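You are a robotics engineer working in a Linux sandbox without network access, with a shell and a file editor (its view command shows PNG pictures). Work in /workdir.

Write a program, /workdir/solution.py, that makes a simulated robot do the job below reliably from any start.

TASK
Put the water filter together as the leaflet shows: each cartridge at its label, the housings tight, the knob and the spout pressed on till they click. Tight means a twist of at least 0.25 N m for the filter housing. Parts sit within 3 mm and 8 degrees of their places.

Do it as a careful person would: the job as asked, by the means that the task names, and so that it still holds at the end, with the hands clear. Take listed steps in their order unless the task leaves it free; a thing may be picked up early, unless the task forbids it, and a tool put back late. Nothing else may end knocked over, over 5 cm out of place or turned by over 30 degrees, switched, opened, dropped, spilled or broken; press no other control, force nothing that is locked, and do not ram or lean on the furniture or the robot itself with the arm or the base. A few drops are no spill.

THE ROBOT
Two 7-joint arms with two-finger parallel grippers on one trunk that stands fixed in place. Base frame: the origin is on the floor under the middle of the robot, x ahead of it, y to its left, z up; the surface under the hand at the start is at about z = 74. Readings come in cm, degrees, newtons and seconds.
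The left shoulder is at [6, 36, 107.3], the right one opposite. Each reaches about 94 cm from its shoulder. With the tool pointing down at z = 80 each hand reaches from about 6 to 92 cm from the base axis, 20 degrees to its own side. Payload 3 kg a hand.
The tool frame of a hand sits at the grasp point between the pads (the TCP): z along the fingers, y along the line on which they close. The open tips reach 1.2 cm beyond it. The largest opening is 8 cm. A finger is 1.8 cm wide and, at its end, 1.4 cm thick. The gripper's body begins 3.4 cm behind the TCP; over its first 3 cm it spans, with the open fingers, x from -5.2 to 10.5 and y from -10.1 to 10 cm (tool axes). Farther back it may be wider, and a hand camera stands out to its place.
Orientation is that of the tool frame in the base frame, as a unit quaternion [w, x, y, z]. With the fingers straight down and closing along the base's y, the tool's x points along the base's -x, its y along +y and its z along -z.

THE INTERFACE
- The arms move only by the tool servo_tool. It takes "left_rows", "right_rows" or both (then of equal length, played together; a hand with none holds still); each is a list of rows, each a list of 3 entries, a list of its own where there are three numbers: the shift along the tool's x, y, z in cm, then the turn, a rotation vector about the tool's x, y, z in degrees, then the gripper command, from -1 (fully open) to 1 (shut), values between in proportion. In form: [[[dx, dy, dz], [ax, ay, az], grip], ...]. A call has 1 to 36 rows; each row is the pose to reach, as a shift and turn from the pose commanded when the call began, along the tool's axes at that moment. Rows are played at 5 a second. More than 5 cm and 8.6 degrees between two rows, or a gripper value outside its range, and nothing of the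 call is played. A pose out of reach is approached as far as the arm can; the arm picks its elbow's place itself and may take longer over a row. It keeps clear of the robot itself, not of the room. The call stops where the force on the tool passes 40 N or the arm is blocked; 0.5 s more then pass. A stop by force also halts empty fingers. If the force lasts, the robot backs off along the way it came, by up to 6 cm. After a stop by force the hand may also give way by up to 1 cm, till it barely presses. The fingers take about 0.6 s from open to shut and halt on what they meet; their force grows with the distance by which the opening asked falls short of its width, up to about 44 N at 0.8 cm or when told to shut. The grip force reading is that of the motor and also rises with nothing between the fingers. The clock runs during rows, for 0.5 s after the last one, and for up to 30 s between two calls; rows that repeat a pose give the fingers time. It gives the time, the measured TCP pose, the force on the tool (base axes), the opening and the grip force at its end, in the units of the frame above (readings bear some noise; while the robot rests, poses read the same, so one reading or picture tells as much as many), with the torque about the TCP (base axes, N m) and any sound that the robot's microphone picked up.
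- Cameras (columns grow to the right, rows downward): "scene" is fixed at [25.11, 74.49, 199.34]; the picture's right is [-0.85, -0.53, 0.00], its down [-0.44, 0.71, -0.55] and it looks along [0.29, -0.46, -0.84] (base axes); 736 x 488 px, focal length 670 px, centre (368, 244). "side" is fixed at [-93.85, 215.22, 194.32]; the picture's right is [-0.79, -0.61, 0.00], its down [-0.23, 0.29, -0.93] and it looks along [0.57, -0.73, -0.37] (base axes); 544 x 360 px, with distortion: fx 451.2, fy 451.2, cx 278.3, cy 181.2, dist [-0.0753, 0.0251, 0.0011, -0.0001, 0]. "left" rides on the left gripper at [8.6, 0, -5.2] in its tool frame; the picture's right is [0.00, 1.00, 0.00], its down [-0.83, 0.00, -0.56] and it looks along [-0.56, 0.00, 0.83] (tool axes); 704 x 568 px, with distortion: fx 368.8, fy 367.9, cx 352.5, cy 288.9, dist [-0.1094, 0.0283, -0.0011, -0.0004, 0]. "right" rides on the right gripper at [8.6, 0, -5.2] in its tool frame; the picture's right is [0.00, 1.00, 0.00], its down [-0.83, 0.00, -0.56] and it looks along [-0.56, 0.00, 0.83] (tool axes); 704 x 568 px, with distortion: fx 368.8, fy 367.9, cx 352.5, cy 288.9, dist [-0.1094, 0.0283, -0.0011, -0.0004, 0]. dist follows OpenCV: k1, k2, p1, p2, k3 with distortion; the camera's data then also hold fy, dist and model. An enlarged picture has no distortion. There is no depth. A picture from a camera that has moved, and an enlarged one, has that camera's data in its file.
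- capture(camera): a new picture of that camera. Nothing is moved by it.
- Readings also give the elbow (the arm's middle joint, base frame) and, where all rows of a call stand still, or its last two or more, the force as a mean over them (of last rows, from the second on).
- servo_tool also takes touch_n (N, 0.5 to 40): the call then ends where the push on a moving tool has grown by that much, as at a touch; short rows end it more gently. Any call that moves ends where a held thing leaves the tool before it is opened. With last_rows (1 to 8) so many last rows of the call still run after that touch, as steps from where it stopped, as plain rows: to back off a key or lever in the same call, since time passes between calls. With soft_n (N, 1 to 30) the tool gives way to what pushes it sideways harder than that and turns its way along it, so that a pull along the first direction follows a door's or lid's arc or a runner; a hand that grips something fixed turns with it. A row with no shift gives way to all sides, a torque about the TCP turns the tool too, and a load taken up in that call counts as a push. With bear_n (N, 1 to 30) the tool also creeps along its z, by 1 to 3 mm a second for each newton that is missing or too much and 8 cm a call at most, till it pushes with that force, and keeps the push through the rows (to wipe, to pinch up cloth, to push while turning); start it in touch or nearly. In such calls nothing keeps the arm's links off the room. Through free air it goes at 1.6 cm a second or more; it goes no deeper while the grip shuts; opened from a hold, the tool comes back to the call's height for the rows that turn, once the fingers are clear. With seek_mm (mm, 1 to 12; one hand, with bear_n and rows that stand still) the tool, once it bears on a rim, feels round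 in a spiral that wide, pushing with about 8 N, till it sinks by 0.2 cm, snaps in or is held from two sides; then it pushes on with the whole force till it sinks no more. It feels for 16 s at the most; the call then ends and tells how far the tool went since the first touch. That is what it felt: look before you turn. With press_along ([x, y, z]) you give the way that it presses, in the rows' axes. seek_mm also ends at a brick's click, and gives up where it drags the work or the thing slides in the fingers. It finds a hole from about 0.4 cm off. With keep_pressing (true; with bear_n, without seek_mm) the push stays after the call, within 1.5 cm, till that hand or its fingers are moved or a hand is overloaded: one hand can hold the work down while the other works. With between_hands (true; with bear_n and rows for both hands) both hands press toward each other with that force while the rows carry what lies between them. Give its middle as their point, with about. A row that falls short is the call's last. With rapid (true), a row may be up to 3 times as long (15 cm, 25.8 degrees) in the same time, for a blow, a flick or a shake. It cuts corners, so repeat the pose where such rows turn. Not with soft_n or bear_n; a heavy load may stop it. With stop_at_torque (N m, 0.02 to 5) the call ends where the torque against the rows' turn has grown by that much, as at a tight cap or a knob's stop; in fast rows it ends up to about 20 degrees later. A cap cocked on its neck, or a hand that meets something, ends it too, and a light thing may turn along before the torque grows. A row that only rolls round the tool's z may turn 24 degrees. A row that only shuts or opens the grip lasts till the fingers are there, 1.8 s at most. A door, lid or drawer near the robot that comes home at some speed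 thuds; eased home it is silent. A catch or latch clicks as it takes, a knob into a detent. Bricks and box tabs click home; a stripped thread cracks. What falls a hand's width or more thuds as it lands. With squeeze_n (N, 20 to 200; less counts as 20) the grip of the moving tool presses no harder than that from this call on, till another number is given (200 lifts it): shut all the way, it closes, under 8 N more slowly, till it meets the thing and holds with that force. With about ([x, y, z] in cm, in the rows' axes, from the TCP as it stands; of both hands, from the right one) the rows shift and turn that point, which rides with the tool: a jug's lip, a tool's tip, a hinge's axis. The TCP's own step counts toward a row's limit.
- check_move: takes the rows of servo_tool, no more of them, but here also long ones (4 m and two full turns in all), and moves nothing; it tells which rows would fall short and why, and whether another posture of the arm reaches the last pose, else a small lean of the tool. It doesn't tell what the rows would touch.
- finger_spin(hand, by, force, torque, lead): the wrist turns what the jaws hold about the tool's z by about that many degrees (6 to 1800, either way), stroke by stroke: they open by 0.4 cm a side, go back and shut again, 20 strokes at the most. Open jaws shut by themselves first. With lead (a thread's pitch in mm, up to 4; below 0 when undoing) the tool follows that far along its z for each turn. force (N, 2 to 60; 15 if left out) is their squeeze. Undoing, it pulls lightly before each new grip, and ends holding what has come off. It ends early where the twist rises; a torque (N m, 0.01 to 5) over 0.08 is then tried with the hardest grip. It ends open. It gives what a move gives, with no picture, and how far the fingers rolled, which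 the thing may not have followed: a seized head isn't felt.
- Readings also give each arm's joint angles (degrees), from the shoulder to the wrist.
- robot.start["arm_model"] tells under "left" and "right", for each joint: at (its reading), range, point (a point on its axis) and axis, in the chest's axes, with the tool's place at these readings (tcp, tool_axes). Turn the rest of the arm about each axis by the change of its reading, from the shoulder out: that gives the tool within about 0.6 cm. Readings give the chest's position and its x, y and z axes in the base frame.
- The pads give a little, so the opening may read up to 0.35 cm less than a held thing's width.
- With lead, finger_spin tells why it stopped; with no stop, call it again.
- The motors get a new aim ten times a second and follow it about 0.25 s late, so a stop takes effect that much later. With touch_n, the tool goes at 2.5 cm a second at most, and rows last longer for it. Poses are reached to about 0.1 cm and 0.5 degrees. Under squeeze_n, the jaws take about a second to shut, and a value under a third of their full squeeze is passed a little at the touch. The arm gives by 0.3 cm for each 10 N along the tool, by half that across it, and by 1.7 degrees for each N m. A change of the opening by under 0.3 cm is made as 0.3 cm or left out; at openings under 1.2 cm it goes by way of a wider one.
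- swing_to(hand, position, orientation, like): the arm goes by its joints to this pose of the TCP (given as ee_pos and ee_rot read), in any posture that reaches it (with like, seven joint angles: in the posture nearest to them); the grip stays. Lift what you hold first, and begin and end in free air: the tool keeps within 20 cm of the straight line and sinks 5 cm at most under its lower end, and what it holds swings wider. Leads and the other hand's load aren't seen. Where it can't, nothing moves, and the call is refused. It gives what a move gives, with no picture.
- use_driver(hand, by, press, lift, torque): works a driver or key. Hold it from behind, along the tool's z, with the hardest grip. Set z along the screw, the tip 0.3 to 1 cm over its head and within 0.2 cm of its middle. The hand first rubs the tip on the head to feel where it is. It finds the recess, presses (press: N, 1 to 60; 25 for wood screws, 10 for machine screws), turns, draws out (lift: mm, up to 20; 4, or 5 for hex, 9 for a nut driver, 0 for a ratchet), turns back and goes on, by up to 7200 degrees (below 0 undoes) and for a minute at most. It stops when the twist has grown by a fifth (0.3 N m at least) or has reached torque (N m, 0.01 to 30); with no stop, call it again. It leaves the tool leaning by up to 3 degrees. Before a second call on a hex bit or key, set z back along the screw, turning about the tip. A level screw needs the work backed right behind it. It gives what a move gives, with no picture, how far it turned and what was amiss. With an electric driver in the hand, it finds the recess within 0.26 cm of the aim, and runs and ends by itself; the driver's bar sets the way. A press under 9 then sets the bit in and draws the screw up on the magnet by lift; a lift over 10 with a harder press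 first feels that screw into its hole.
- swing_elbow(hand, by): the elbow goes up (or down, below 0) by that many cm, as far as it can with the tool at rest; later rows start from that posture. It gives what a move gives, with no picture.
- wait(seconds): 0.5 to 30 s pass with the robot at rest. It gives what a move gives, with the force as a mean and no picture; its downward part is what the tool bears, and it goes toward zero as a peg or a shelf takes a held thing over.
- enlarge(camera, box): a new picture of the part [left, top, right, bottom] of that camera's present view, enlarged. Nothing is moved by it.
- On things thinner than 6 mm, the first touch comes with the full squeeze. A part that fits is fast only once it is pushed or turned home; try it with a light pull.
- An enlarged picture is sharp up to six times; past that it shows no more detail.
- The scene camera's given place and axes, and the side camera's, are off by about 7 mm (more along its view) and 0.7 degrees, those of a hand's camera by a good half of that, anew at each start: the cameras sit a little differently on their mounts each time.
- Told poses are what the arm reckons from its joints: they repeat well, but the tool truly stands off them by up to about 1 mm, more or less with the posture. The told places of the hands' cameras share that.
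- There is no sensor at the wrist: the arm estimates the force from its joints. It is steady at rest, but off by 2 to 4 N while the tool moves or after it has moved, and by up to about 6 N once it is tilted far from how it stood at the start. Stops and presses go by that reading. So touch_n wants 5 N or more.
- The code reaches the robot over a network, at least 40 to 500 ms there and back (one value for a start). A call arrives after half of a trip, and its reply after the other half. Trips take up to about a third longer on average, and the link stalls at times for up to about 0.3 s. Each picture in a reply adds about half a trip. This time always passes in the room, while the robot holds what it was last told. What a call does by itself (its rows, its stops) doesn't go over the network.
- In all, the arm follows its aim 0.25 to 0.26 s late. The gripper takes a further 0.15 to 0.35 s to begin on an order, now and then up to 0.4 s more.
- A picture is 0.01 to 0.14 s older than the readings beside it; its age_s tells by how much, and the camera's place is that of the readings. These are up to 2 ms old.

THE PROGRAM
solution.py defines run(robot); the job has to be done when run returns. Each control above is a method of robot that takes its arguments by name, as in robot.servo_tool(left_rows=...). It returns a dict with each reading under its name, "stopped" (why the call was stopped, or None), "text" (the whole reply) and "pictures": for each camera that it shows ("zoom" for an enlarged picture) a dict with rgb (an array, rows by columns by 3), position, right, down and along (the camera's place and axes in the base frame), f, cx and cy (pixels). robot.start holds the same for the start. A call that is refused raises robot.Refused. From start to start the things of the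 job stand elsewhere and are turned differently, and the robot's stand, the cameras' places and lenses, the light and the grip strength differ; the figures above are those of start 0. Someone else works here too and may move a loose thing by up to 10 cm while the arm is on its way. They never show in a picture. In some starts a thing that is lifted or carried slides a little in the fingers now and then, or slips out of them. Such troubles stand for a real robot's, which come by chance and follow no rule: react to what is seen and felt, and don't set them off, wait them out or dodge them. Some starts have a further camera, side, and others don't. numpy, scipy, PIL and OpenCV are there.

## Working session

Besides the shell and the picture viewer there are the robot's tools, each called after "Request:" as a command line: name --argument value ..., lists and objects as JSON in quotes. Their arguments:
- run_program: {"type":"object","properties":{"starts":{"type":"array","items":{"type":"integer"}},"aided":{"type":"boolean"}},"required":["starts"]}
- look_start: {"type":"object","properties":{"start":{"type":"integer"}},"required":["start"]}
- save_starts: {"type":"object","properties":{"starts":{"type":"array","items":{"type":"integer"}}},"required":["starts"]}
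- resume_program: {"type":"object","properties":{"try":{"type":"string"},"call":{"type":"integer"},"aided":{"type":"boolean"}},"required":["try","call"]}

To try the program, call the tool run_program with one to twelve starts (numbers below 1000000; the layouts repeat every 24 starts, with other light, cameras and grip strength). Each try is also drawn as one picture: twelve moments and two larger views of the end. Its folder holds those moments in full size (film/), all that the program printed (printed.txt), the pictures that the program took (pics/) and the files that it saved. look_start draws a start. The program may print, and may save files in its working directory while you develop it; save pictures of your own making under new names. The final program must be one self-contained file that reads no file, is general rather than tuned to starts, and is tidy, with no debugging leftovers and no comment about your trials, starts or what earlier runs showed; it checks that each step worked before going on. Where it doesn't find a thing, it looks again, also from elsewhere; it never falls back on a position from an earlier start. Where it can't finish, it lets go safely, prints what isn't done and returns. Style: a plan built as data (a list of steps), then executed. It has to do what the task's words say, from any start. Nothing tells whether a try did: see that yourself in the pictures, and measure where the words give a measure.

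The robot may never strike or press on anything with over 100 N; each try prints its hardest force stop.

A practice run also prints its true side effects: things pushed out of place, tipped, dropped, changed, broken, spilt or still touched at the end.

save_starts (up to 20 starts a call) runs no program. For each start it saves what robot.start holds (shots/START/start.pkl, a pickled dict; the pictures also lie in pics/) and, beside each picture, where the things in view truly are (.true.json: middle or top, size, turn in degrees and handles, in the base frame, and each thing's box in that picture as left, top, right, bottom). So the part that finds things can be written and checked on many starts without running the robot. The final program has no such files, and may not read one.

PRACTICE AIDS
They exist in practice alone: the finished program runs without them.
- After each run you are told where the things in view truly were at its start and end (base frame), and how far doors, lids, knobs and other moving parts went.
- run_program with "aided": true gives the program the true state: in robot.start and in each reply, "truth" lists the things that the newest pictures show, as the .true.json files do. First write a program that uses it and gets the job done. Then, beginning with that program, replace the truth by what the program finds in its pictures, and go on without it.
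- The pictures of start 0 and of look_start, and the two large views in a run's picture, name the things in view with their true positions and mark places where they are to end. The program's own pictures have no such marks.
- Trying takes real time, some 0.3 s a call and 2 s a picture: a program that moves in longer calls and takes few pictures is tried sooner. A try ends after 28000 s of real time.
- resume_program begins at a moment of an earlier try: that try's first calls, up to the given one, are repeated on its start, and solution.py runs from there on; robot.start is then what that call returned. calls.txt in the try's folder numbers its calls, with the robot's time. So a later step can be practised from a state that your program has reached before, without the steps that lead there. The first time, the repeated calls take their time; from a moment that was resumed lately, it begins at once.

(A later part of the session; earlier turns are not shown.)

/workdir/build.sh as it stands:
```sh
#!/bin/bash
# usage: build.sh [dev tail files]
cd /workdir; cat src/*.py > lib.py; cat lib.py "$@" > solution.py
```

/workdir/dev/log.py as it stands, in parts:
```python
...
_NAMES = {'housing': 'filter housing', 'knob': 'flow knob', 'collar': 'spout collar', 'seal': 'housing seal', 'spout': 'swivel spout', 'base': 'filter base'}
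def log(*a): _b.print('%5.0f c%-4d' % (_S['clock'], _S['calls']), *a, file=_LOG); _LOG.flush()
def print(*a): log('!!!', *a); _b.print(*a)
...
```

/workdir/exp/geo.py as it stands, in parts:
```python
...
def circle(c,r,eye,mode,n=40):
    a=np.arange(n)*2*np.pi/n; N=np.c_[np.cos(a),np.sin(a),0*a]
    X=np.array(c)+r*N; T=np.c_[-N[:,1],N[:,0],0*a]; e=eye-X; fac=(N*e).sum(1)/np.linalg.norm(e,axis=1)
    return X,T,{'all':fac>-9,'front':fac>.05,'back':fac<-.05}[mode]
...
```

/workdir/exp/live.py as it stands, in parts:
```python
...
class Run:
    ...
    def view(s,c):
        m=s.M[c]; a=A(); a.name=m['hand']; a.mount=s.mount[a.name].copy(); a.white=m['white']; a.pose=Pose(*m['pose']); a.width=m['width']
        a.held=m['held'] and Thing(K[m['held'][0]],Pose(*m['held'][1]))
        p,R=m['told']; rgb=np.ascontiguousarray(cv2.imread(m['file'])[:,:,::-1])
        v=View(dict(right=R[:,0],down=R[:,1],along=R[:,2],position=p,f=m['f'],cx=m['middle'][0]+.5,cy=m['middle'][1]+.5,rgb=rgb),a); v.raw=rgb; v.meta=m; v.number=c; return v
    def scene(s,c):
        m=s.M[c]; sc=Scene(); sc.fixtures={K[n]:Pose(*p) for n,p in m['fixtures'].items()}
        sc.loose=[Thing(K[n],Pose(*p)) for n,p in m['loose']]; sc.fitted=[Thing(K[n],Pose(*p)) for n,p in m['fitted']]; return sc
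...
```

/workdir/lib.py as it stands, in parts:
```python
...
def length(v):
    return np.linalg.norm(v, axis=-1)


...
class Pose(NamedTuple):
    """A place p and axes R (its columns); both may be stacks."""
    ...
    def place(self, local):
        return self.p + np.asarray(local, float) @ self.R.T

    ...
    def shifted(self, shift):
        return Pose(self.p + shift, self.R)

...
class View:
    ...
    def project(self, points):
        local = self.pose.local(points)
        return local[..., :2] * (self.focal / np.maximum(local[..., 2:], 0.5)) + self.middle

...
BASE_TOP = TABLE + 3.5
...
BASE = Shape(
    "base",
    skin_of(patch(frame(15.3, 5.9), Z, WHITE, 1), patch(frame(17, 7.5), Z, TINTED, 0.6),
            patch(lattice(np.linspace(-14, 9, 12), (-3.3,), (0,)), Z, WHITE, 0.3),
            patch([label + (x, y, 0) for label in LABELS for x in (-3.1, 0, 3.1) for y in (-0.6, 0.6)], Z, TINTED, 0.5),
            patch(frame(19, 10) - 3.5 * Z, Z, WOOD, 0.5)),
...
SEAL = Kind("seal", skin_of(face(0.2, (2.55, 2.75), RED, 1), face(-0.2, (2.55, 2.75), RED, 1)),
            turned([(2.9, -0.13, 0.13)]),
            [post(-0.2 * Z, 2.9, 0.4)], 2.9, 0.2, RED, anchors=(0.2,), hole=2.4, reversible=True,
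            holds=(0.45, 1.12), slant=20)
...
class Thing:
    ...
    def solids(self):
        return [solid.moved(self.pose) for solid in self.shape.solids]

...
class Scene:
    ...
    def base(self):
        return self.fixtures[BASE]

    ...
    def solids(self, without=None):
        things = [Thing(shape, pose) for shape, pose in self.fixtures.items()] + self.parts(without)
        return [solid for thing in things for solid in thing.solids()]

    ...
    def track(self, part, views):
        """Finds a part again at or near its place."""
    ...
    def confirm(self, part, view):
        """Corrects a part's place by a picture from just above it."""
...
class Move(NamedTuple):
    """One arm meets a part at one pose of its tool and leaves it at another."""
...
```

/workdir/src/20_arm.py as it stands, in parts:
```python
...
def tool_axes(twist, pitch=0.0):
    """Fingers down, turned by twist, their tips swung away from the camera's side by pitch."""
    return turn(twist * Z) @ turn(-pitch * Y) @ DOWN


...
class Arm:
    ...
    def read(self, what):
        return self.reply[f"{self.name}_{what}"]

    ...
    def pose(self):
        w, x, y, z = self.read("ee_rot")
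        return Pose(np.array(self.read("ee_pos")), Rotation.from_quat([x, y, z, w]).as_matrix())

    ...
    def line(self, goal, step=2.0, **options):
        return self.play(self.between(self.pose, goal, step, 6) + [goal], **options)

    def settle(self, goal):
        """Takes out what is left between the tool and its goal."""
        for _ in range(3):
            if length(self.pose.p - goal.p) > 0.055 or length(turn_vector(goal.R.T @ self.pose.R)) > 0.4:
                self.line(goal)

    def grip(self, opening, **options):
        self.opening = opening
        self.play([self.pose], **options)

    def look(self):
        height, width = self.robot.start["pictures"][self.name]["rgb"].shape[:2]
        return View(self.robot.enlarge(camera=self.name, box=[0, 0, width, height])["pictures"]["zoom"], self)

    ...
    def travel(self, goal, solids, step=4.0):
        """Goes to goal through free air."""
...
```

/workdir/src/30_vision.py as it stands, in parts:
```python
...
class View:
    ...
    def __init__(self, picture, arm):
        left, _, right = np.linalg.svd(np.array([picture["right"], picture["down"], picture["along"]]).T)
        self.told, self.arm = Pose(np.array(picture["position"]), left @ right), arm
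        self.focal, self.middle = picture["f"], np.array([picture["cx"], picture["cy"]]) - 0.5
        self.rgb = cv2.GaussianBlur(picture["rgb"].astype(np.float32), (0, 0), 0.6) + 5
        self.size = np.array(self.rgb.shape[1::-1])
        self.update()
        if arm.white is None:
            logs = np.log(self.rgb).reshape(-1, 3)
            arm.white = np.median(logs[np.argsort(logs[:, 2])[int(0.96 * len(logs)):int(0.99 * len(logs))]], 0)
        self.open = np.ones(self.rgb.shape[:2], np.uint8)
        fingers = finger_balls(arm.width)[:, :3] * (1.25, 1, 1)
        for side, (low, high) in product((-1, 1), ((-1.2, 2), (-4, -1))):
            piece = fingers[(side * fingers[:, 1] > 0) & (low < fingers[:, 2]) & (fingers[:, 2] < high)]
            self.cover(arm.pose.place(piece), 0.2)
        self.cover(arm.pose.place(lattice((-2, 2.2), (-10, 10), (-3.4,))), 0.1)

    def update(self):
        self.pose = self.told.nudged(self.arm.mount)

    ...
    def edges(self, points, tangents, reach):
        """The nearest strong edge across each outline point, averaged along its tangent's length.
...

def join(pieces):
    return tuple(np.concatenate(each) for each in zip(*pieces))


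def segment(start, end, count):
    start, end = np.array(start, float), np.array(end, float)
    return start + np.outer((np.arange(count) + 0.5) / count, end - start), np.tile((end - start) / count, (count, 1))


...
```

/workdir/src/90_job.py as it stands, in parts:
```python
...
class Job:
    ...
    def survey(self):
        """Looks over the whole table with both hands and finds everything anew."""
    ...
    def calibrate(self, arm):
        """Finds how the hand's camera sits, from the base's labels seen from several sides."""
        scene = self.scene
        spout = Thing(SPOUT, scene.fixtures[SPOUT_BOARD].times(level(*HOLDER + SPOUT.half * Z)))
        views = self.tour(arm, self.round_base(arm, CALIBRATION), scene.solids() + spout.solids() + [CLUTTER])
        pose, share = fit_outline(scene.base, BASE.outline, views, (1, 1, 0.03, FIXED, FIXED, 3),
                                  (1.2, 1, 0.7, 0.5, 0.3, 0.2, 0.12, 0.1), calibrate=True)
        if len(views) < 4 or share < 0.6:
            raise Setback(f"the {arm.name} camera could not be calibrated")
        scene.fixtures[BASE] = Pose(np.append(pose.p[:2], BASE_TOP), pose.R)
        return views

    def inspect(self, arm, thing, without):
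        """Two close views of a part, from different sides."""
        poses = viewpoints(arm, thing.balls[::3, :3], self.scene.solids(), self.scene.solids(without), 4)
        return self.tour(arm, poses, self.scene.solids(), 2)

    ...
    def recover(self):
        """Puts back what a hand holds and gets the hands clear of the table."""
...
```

View /workdir/v/a.png

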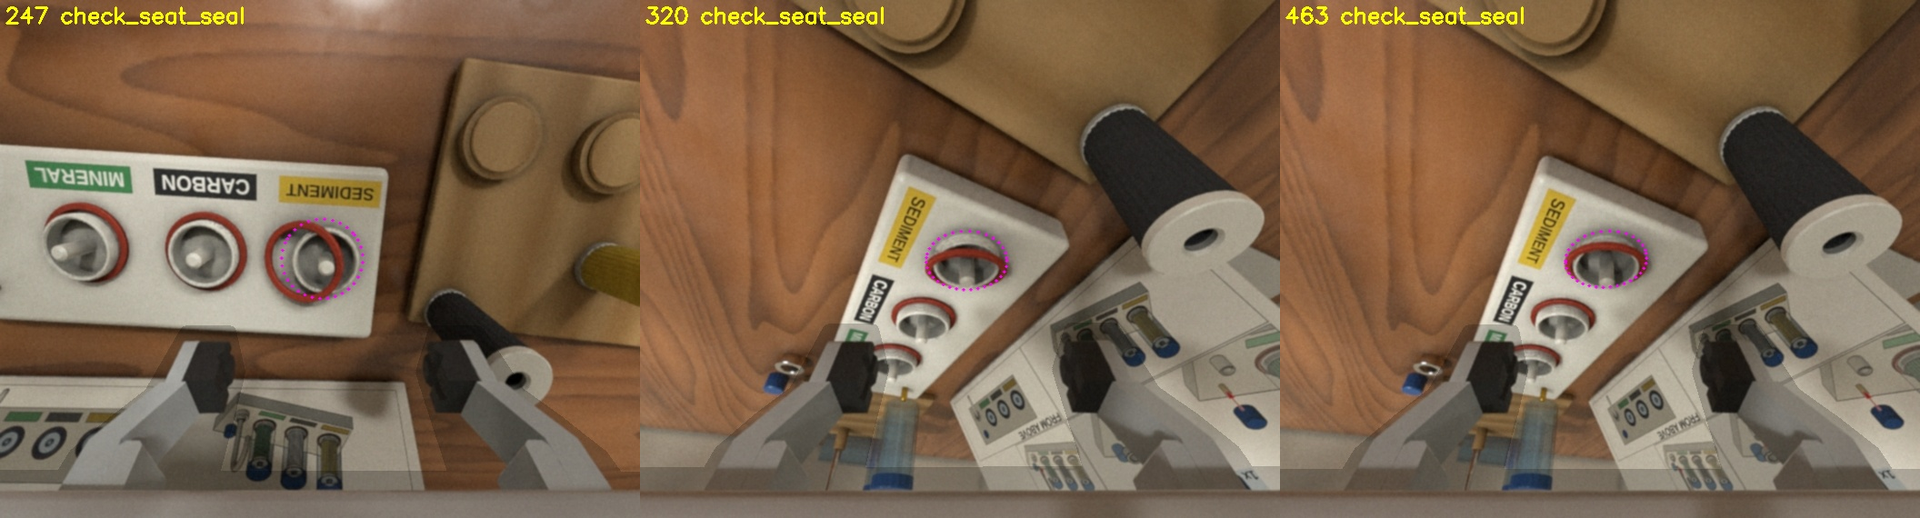

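```bash
cd /workdir/exp && cat > t11.py <<'E'
from live import *
ims=[]
for name,c in (('021_start24',223),('021_start28',336),('021_start27',604)):
    R=Run(name); v=R.view(c); a=v.arm; w=a.width
    pts=np.array([(x,s*(w/2+d),z) for s in(-1,1) for x in(0.9,) for d in (0,1.0,1.45) for z in np.linspace(-0.9,1.2,4)])
    q=v.project(a.pose.place(pts)); k=3
    im=cv2.resize(v.raw[330:520,140:570],None,fx=k,fy=k,interpolation=cv2.INTER_CUBIC); im=np.clip(im*(220/np.percentile(im,98)),0,255).astype('u1')
    for p in (q-(140,330)+.5)*k-.5: cv2.circle(im,(int(p[0]*16),int(p[1]*16)),30,(255,0,255),-1,cv2.LINE_AA,4)
    ims.append(im); print(name,a.name,w,a.mount,v.raw.shape)
cv2.imwrite('../v/a.png',np.vstack(ims)[:,:,::-1])
E
python3 t11.py
```

```text
021_start24 left 5.69 [-0.01  0.   -0.21 -0.11 -0.14  0.05] (570, 704, 3)
021_start28 left 3.72 [-0.03  0.04 -0.24  0.36  0.04 -0.04] (570, 704, 3)
021_start27 right 2.69 [-0.21  0.26 -0.21 -0.01 -0.04 -0.  ] (570, 704, 3)
```

View /workdir/v/a.png

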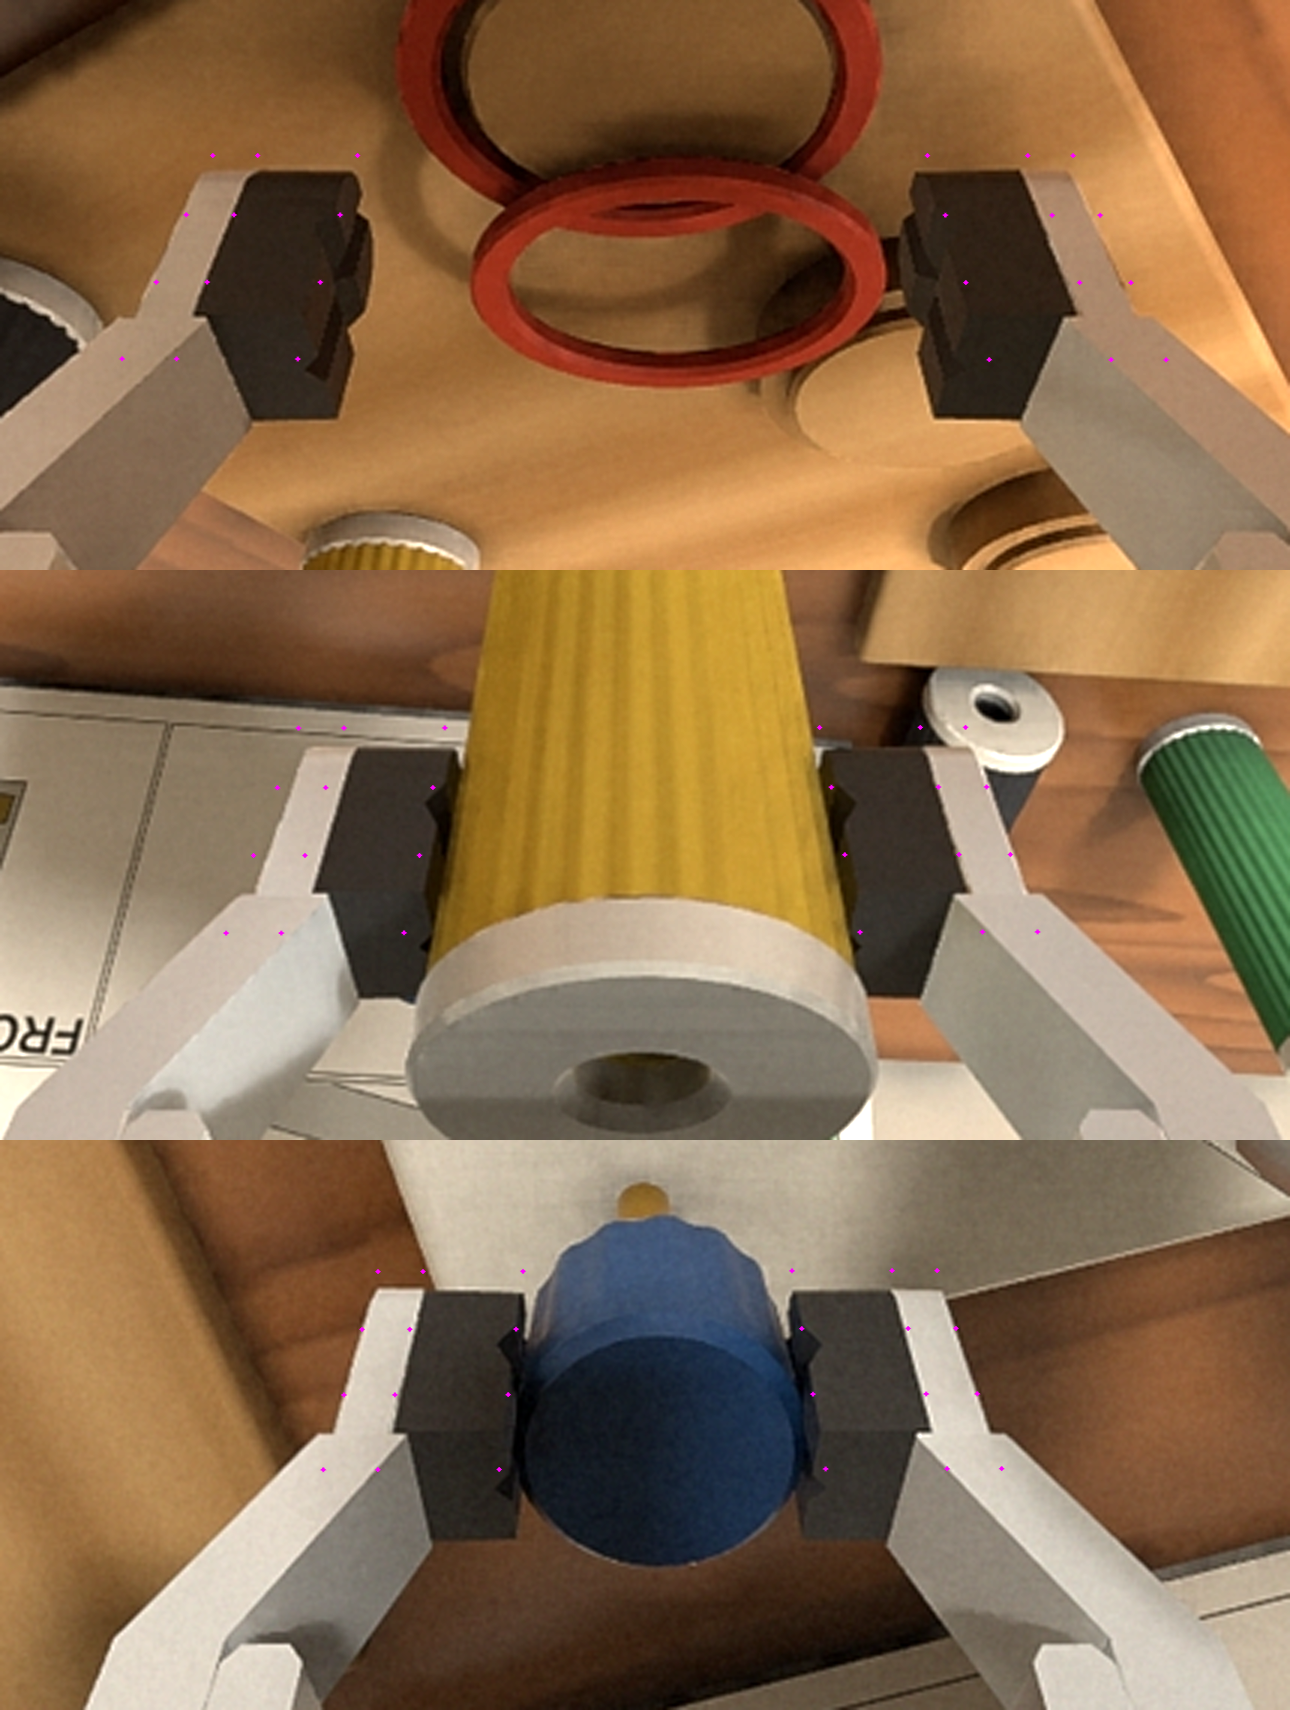

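```bash
cd /workdir && python3 - <<'E'
def sub(f,a,b):
    s=open(f).read(); assert s.count(a)==1,(f,a,s.count(a)); open(f,'w').write(s.replace(a,b))
sub('src/30_vision.py','''def join(pieces):''','''def centre_camera(arm, view):
    """Shifts the camera's mount sideways till the two pads show where they are."""
    seams = np.array([-1, 1]) * (arm.width / 2 + 0.95)
    points, tangents = join([segment((0.9, y, -0.3), (0.9, y, 0.8), 6) for y in seams])
    for reach in (0.35, 0.2):
        offset, across, _ = view.edges(arm.pose.place(points), tangents @ arm.pose.R.T, reach)
        arm.mount[0] -= np.median((offset / (across @ view.pose.R[:, 0])).reshape(2, -1), 1).mean()
        view.update()


def join(pieces):''')
sub('src/90_job.py','''        scene.fixtures[BASE] = Pose(np.append(pose.p[:2], BASE_TOP), pose.R)
''','''        scene.fixtures[BASE] = Pose(np.append(pose.p[:2], BASE_TOP), pose.R)
        centre_camera(arm, views[-1])
''')
E
./build.sh; cd exp; cat > t12.py <<'E'
from live import *
for name in ('021_start24','021_start28','021_start27','021_start30'):
    R=Run(name)
    for hand in ('left','right'):
        out=[]
        for c in [c for c,m in R.M.items() if m['hand']==hand][8::7][:14]:
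            v=R.view(c); m0=v.arm.mount[0]; centre_camera(v.arm,v); out.append('%.2f(%.0f)'%(v.arm.mount[0]-m0,v.arm.width))
        print(name,hand,*out)
E
python3 t12.py
```

```text
021_start24 left 0.06(8) 0.09(6) 0.08(7) 0.05(6) 0.08(7) 0.09(6) 0.07(8) 0.07(8) 0.09(8) 0.10(8) 0.08(8)
021_start24 right 0.02(8) 0.03(8) -0.01(8) 0.02(8) 0.02(8) 0.03(8) -0.02(8)
021_start28 left -0.00(8) -0.08(6) -0.06(7) -0.05(8) 0.01(6) -0.07(6) -0.04(6) -0.04(5) -0.04(5) -0.05(4) 0.02(0) -0.06(6) -0.05(7) -0.07(8)
021_start28 right 0.02(8) 0.03(8) 0.00(8) 0.02(7) 0.02(8) 0.01(5) 0.02(4) -0.01(5) -0.06(8) -0.00(8) 0.01(8) -0.02(1) 0.02(8) 0.00(8)
021_start27 left 0.03(8) 0.05(6) 0.03(6) 0.02(6) 0.06(4) 0.01(5) -0.02(5) 0.02(8) -0.01(8) 0.02(5) 0.04(8) 0.06(8) 0.02(8) 0.04(8)
021_start27 right -0.01(8) -0.02(6) -0.03(7) -0.03(7) -0.04(4) -0.05(8) -0.02(3) -0.07(8) -0.00(8) 0.01(1) -0.05(8) -0.06(8) -0.04(8) 0.05(8)
021_start30 left 0.07(8) 0.08(6) 0.08(6) 0.09(7) 0.09(6) 0.09(8) 0.08(8) 0.12(8) 0.06(7) 0.13(8) 0.11(5) 0.09(4) 0.10(5) 0.10(8)
021_start30 right 0.01(8) 0.02(8) 0.03(8) 0.01(8) -0.00(8) -0.01(7) 0.00(7) 0.02(8) 0.02(3)
```

```bash
cd /workdir && python3 - <<'E'
def sub(f,a,b):
    s=open(f).read(); assert s.count(a)==1,(f,a,s.count(a)); open(f,'w').write(s.replace(a,b))
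s=open('src/30_vision.py').read(); a=s.index('def centre_camera'); b=s.index('def join(')
s=s[:a]+'''def centre_camera(arm, views):
    """Shifts the camera's mount sideways till the two pads show where they are."""
    points, tangents = join([segment((0.9, y, -0.3), (0.9, y, 0.8), 6) for y in np.array([-1, 1]) * (arm.width / 2 + 0.95)])
    for reach in (0.35, 0.2):
        shifts = []
        for view in views:
            offset, across, _ = view.edges(view.tool.place(points), tangents @ view.tool.R.T, reach)
            shifts.append((offset / (across @ view.pose.R[:, 0])).reshape(2, -1))
        arm.mount[0] -= np.median(np.hstack(shifts), 1).mean()
        for view in views:
            view.update()


'''+s[b:]; open('src/30_vision.py','w').write(s)
sub('src/30_vision.py','self.told, self.arm = Pose(np.array(picture["position"]), left @ right), arm','self.told, self.arm, self.tool = Pose(np.array(picture["position"]), left @ right), arm, arm.pose')
sub('src/90_job.py','centre_camera(arm, views[-1])','centre_camera(arm, views)')
E
cat > dev/t_exp2.py <<'E'
def tr(name, p):
    c = _S['truth'].get(_NAMES.get(name, name), [])
    t = min(c, key=lambda t: length(np.array(t['centre']) - p)); return np.array(t['centre']), t['tilt']
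def creep(job):
    sc = job.scene; arm = job.arms[0]; rng = np.random.default_rng(int(sc.base.p[0] * 10))
    for part in [p for p in sc.loose if p.shape is SEAL]:
      try:
        sc.track(part, job.inspect(arm, part, part)); home = tr('seal', part.pose.p)[0]
        for o in rng.permutation([5.72, 5.70, 5.68, 5.66, 5.64, 5.62, 5.58, 5.5, 5.3, 5.0]):
            R = tool_axes(rng.uniform(-25, 25)); mv = Move(0, arm, part, Pose(part.pose.p + .2 * Z, R), None)
            arm.opening = 6.7; arm.travel(mv.pick.shifted(6 * Z), sc.solids()); sc.confirm(part, arm.look()); pick = Pose(part.pose.p + .2 * Z, R)
            arm.line(pick, step=1); arm.settle(pick); arm.grip(o, squeeze_n=200); rec = []; t0 = _S['clock']
            def note(): t = tr('seal', arm.pose.p); rec.append('%.1fs %.2f/%.1f/[%.1f]' % (_S['clock'] - t0, arm.width, arm.read('gripper_force'), arm.pose.p[2] - t[0][2]))
            note()
            if arm.read('gripper_force') < 20:
                arm.robot.servo_tool
                for rows in ([.5, 1.3, 2.5], [5, 8, 5, 2.5, 1.6], [1.6] * 3, [1.6] * 6, [1.6] * 6):
                    arm.reply = arm.robot.servo_tool(**arm.rows([pick.shifted(z * Z) for z in rows])); note()
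                    if arm.pose.p[2] - tr('seal', arm.pose.p)[0][2] > 1.35: break
                else: arm.line(pick.shifted(max(arm.pose.p[2] - tr('seal', arm.pose.p)[0][2] - .1, 0) * Z), step=.5)
            arm.grip(6.7); arm.line(pick.shifted(6 * Z), step=1.5); c, tilt = tr('seal', pick.p)
            log('#### cmd %.2f' % o, *rec, 'end', c - home, tilt)
            if tilt > 2 or length(c - home) > .45: break
      except Setback as e:
        log('SETBACK', e); job.recover()
def _run(robot):
    job = Job(robot); job.survey(); creep(job)
E
./build.sh dev/log.py dev/t_exp2.py
```

```text
(no output)
```

Request:
run_program --starts '[24,30]' --aided true

```text
start 24: the program ran to its end; ended at 180 s after 136 calls; force stops 0; side effects: none; picture: runs/022_start24/film.png
truly, at the start (base frame, cm): filter base middle [68.6, 4.6, 77.1], turned -84.0 degrees; housing seal middle [63.3, 45.0, 76.3], turned -95.0 degrees; sediment cartridge middle [75.9, 37.1, 79.9], turned -57.0 degrees; housing seal middle [62.6, 36.5, 76.3], turned -95.0 degrees; carbon cartridge middle [74.8, 26.6, 79.9], turned -159.0 degrees; housing seal middle [61.8, 28.0, 76.3], turned -95.0 degrees; mineral cartridge middle [75.9, 45.8, 79.9], turned -137.0 degrees; spout collar middle [80.6, -36.5, 74.7], turned -17.0 degrees; filter housing middle [72.4, -19.3, 80.8], turned -89.0 degrees; filter housing middle [73.3, -30.5, 78.1], turned 82.0 degrees; filter housing middle [71.5, -52.4, 76.9], turned 101.0 degrees; flow knob middle [59.6, -27.7, 76.3], turned 2.0 degrees; swivel spout middle [61.5, -35.9, 83.2], turned -89.0 degrees; cartridge board middle [67.5, 36.1, 75.2], turned -95.0 degrees; housing board middle [67.1, -28.3, 76.3], turned -89.0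 degrees
truly, at the end (base frame, cm): filter base middle [68.6, 4.6, 77.1], turned -84.0 degrees; housing seal middle [63.6, 45.3, 76.2], turned -93.0 degrees; sediment cartridge middle [81.3, 34.9, 75.9], turned 85.0 degrees; housing seal middle [62.7, 36.3, 76.3], turned -93.0 degrees; carbon cartridge middle [79.6, 25.9, 78.2], turned -131.0 degrees; housing seal middle [61.5, 28.4, 76.4], turned -98.0 degrees; mineral cartridge middle [85.0, 44.8, 75.9], turned -95.0 degrees; spout collar middle [80.6, -36.5, 74.7], turned -17.0 degrees; filter housing middle [72.4, -19.3, 80.8], turned -89.0 degrees; filter housing middle [73.3, -30.5, 78.1], turned 82.0 degrees; filter housing middle [71.5, -52.4, 76.9], turned 101.0 degrees; flow knob middle [59.6, -27.7, 76.3], turned 2.0 degrees; swivel spout middle [61.5, -35.9, 83.2], turned -89.0 degrees; cartridge board middle [66.6, 36.4, 75.2], turned -95.0 degrees; water filter leaflet middle [91.8, 5.2, 87.3], turned -89.0 degrees

start 30: the program ran to its end; ended at 594 s after 436 calls; force stops 0; side effects: none; picture: runs/022_start30/film.png
truly, at the start (base frame, cm): filter base middle [68.0, 0.0, 77.1], turned -94.0 degrees; housing seal middle [62.7, 41.3, 76.3], turned -97.0 degrees; sediment cartridge middle [70.1, 34.1, 79.9], turned -176.0 degrees; housing seal middle [61.6, 32.8, 76.3], turned -97.0 degrees; carbon cartridge middle [73.9, 22.2, 79.9], turned -130.0 degrees; housing seal middle [60.6, 24.4, 76.3], turned -97.0 degrees; mineral cartridge middle [77.3, 48.6, 75.9], turned 173.0 degrees; spout collar middle [56.3, -17.8, 74.7], turned -23.0 degrees; filter housing middle [73.4, -25.0, 80.8], turned -88.0 degrees; filter housing middle [73.7, -33.8, 80.8],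 turned -88.0 degrees; filter housing middle [68.9, -49.2, 76.9], turned 178.0 degrees; flow knob middle [54.5, -24.3, 75.1], turned -83.0 degrees; swivel spout middle [62.6, -41.6, 83.2], turned -88.0 degrees; housing board middle [68.2, -33.9, 76.3], turned -88.0 degrees; cartridge board middle [66.6, 32.2, 75.2], turned -97.0 degrees
truly, at the end (base frame, cm): filter base middle [68.0, 0.0, 77.1], turned -94.0 degrees; housing seal middle [62.7, 41.5, 76.3], turned -97.0 degrees; sediment cartridge middle [70.0, 34.2, 79.9], turned -177.0 degrees; housing seal middle [61.5, 33.1, 76.3], turned -95.0 degrees; carbon cartridge middle [73.7, 22.3, 79.9], turned -131.0 degrees; housing seal middle [60.3, 24.7, 76.3], turned -97.0 degrees; mineral cartridge middle [77.3, 48.6, 75.9], turned 173.0 degrees; spout collar middle [56.3, -17.8, 74.7], turned -23.0 degrees; filter housing middle [73.4, -25.0, 80.8], turned -88.0 degrees; filter housing middle [73.7, -33.8, 80.8], turned -88.0 degrees; filter housing middle [68.9, -49.2, 76.9], turned 178.0 degrees; flow knob middle [54.5, -24.3, 75.1], turned -83.0 degrees; swivel spout middle [62.6, -41.6, 83.2], turned -88.0 degrees; cartridge board middle [66.5, 32.4, 75.2], turned -98.0 degrees; water filter leaflet middle [90.8, -1.8, 87.3], turned -91.0 degrees
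```

```bash
cd /workdir; grep -h "####\|SETB\|Error" runs/022_start*/log.txt | cut -c17-220 | sort -s -k2,2r
```

```text
 cmd 5.72 0.0s 5.68/40.3/[0.2] end [0. 0. 0.] 0
 cmd 5.72 0.0s 5.74/1.2/[0.2] 1.3s 5.74/0.5/[0.2] 3.1s 5.74/0.5/[0.2] 4.4s 5.74/0.6/[0.2] 6.3s 5.74/0.5/[0.2] 8.3s 5.74/0.9/[0.2] end [0.  0.1 0. ] 0
 cmd 5.72 0.0s 5.68/40.0/[0.2] end [-0.1  0.2  0. ] 0
 cmd 5.70 0.0s 5.77/1.9/[0.1] 1.2s 5.71/0.7/[0.5] 2.8s 5.69/0.1/[1.7] end [ 0.  -0.3  0. ] 18
 cmd 5.70 0.0s 5.80/2.7/[0.0] 1.2s 5.72/0.9/[0.5] 2.8s 5.75/1.7/[0.6] 3.9s 5.75/1.7/[0.6] 5.7s 5.75/1.1/[0.6] 7.4s 5.75/1.7/[0.6] end [-0.1  0.   0. ] 8
 cmd 5.70 0.0s 5.74/0.0/[0.3] 1.4s 5.74/0.0/[2.7] end [-0.1 -0.1  0. ] 0
 cmd 5.70 0.0s 5.74/0.8/[0.2] 1.3s 5.74/0.6/[0.2] 3.0s 5.74/0.6/[0.2] 4.3s 5.74/0.6/[0.2] 6.3s 5.74/0.7/[0.2] 8.2s 5.74/1.4/[0.2] end [0.  0.1 0. ] 0
 cmd 5.70 0.0s 5.74/1.5/[0.1] 1.3s 5.74/2.1/[0.1] 3.0s 5.74/1.8/[0.2] 4.4s 5.74/1.8/[0.1] 6.3s 5.74/1.7/[0.1] 8.2s 5.74/1.3/[0.1] end [-0.1  0.1  0. ] 0
 cmd 5.68 0.0s 5.76/5.1/[0.2] 1.0s 5.66/0.8/[0.6] 2.7s 5.64/0.1/[1.8] end [-0.1 -0.1  0. ] 0
 cmd 5.68 0.0s 5.68/2.4/[0.2] 1.3s 5.66/1.8/[0.3] 3.0s 5.66/0.9/[0.3] 4.3s 5.68/2.1/[0.4] 6.2s 5.66/1.8/[0.5] 8.1s 5.66/1.6/[0.6] end [-0.2  0.2  0.1] 2
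 cmd 5.68 0.0s 5.64/40.6/[0.1] end [-0.1  0.2  0. ] 0
 cmd 5.66 0.0s 5.64/40.1/[0.2] end [0. 0. 0.] 0
 cmd 5.66 0.0s 5.66/41.5/[0.1] end [0. 0. 0.] 0
 cmd 5.66 0.0s 5.76/4.7/[0.1] 1.1s 5.66/1.1/[0.5] 2.8s 5.66/0.2/[1.1] 4.1s 5.66/0.1/[1.8] end [-0.1  0.2  0. ] 0
 cmd 5.64 0.0s 5.76/4.6/[0.1] 1.0s 5.60/0.2/[0.7] 2.6s 5.60/0.1/[1.8] end [ 0.1 -0.1  0. ] 0
 cmd 5.64 0.0s 5.74/6.2/[0.2] 1.0s 5.60/0.8/[0.4] 2.7s 5.59/0.1/[1.8] end [ 0.  -0.1  0. ] 0
 cmd 5.64 0.0s 5.74/5.6/[0.1] 1.0s 5.62/0.7/[0.5] 2.7s 5.62/0.5/[0.5] 4.0s 5.62/0.6/[0.6] 5.9s 5.62/1.1/[0.6] 7.8s 5.62/0.3/[0.6] end [-0.2  0.2  0. ] 0
 cmd 5.64 0.0s 5.74/4.8/[0.2] 1.0s 5.62/0.8/[0.6] 2.7s 5.62/0.5/[0.6] 4.1s 5.62/0.3/[0.6] 6.0s 5.62/0.6/[0.6] 7.9s 5.62/1.4/[0.6] end [0.  0.2 0. ] 0
 cmd 5.62 0.0s 5.74/12.0/[0.1] 1.0s 5.47/0.7/[0.6] 2.7s 5.45/0.0/[1.7] end [-0.1 -0.1  0. ] 0
 cmd 5.62 0.0s 5.60/40.6/[0.2] end [0.  0.1 0. ] 0
 cmd 5.62 0.0s 5.72/8.9/[0.1] 1.0s 5.53/0.6/[0.3] 2.7s 5.53/0.9/[0.4] 4.1s 5.53/0.5/[0.4] 6.0s 5.53/0.4/[0.8] 7.9s 5.53/0.7/[0.8] end [-0.1  0.   0. ] 0
 cmd 5.58 0.0s 5.72/6.0/[0.1] 0.9s 5.59/0.6/[0.4] 2.6s 5.59/0.9/[0.8] 3.9s 5.59/1.3/[1.1] 5.8s 5.57/0.0/[1.8] end [-0.1 -0.2  0. ] 0
 cmd 5.58 0.0s 5.68/5.0/[0.1] 1.0s 5.24/0.0/[0.6] 2.7s 5.62/0.3/[1.8] end [-0.1  0.2  0. ] 0
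 cmd 5.58 0.0s 5.72/7.7/[0.2] 1.0s 5.59/1.5/[0.5] 2.7s 5.57/0.2/[1.8] end [-0.1  0.2  0. ] 0
 cmd 5.50 0.0s 5.66/13.4/[0.1] 1.0s 5.36/0.2/[1.0] 2.8s 5.36/0.1/[1.7] end [-0.1 -0.2  0. ] 0
 cmd 5.50 0.0s 5.72/15.6/[0.1] 1.0s 5.36/0.8/[1.0] 2.7s 5.34/0.0/[1.8] end [0.1 0.  0. ] 0
 cmd 5.50 0.0s 5.68/12.5/[0.1] 0.9s 5.40/0.5/[0.7] 2.6s 5.40/0.0/[1.8] end [0.  0.2 0. ] 0
 cmd 5.30 0.0s 5.69/17.0/[0.1] 1.7s 5.36/17.1/[0.3] 3.2s 5.29/0.0/[6.0] end [ 0.2  0.1 -0.1] 16
 cmd 5.30 0.0s 5.68/24.3/[0.2] end [-0.1 -0.1  0. ] 0
 cmd 5.30 0.0s 5.72/25.8/[0.1] end [0. 0. 0.] 0
 cmd 5.30 0.0s 5.62/23.0/[0.1] end [-0.1  0.2  0. ] 0
 cmd 5.00 0.0s 5.62/42.7/[0.1] end [-0.1 -0.1  0. ] 0
 cmd 5.00 0.0s 5.59/43.1/[0.1] end [0. 0. 0.] 0
 cmd 5.00 0.0s 5.60/38.8/[0.1] end [0.  0.2 0. ] 0
```

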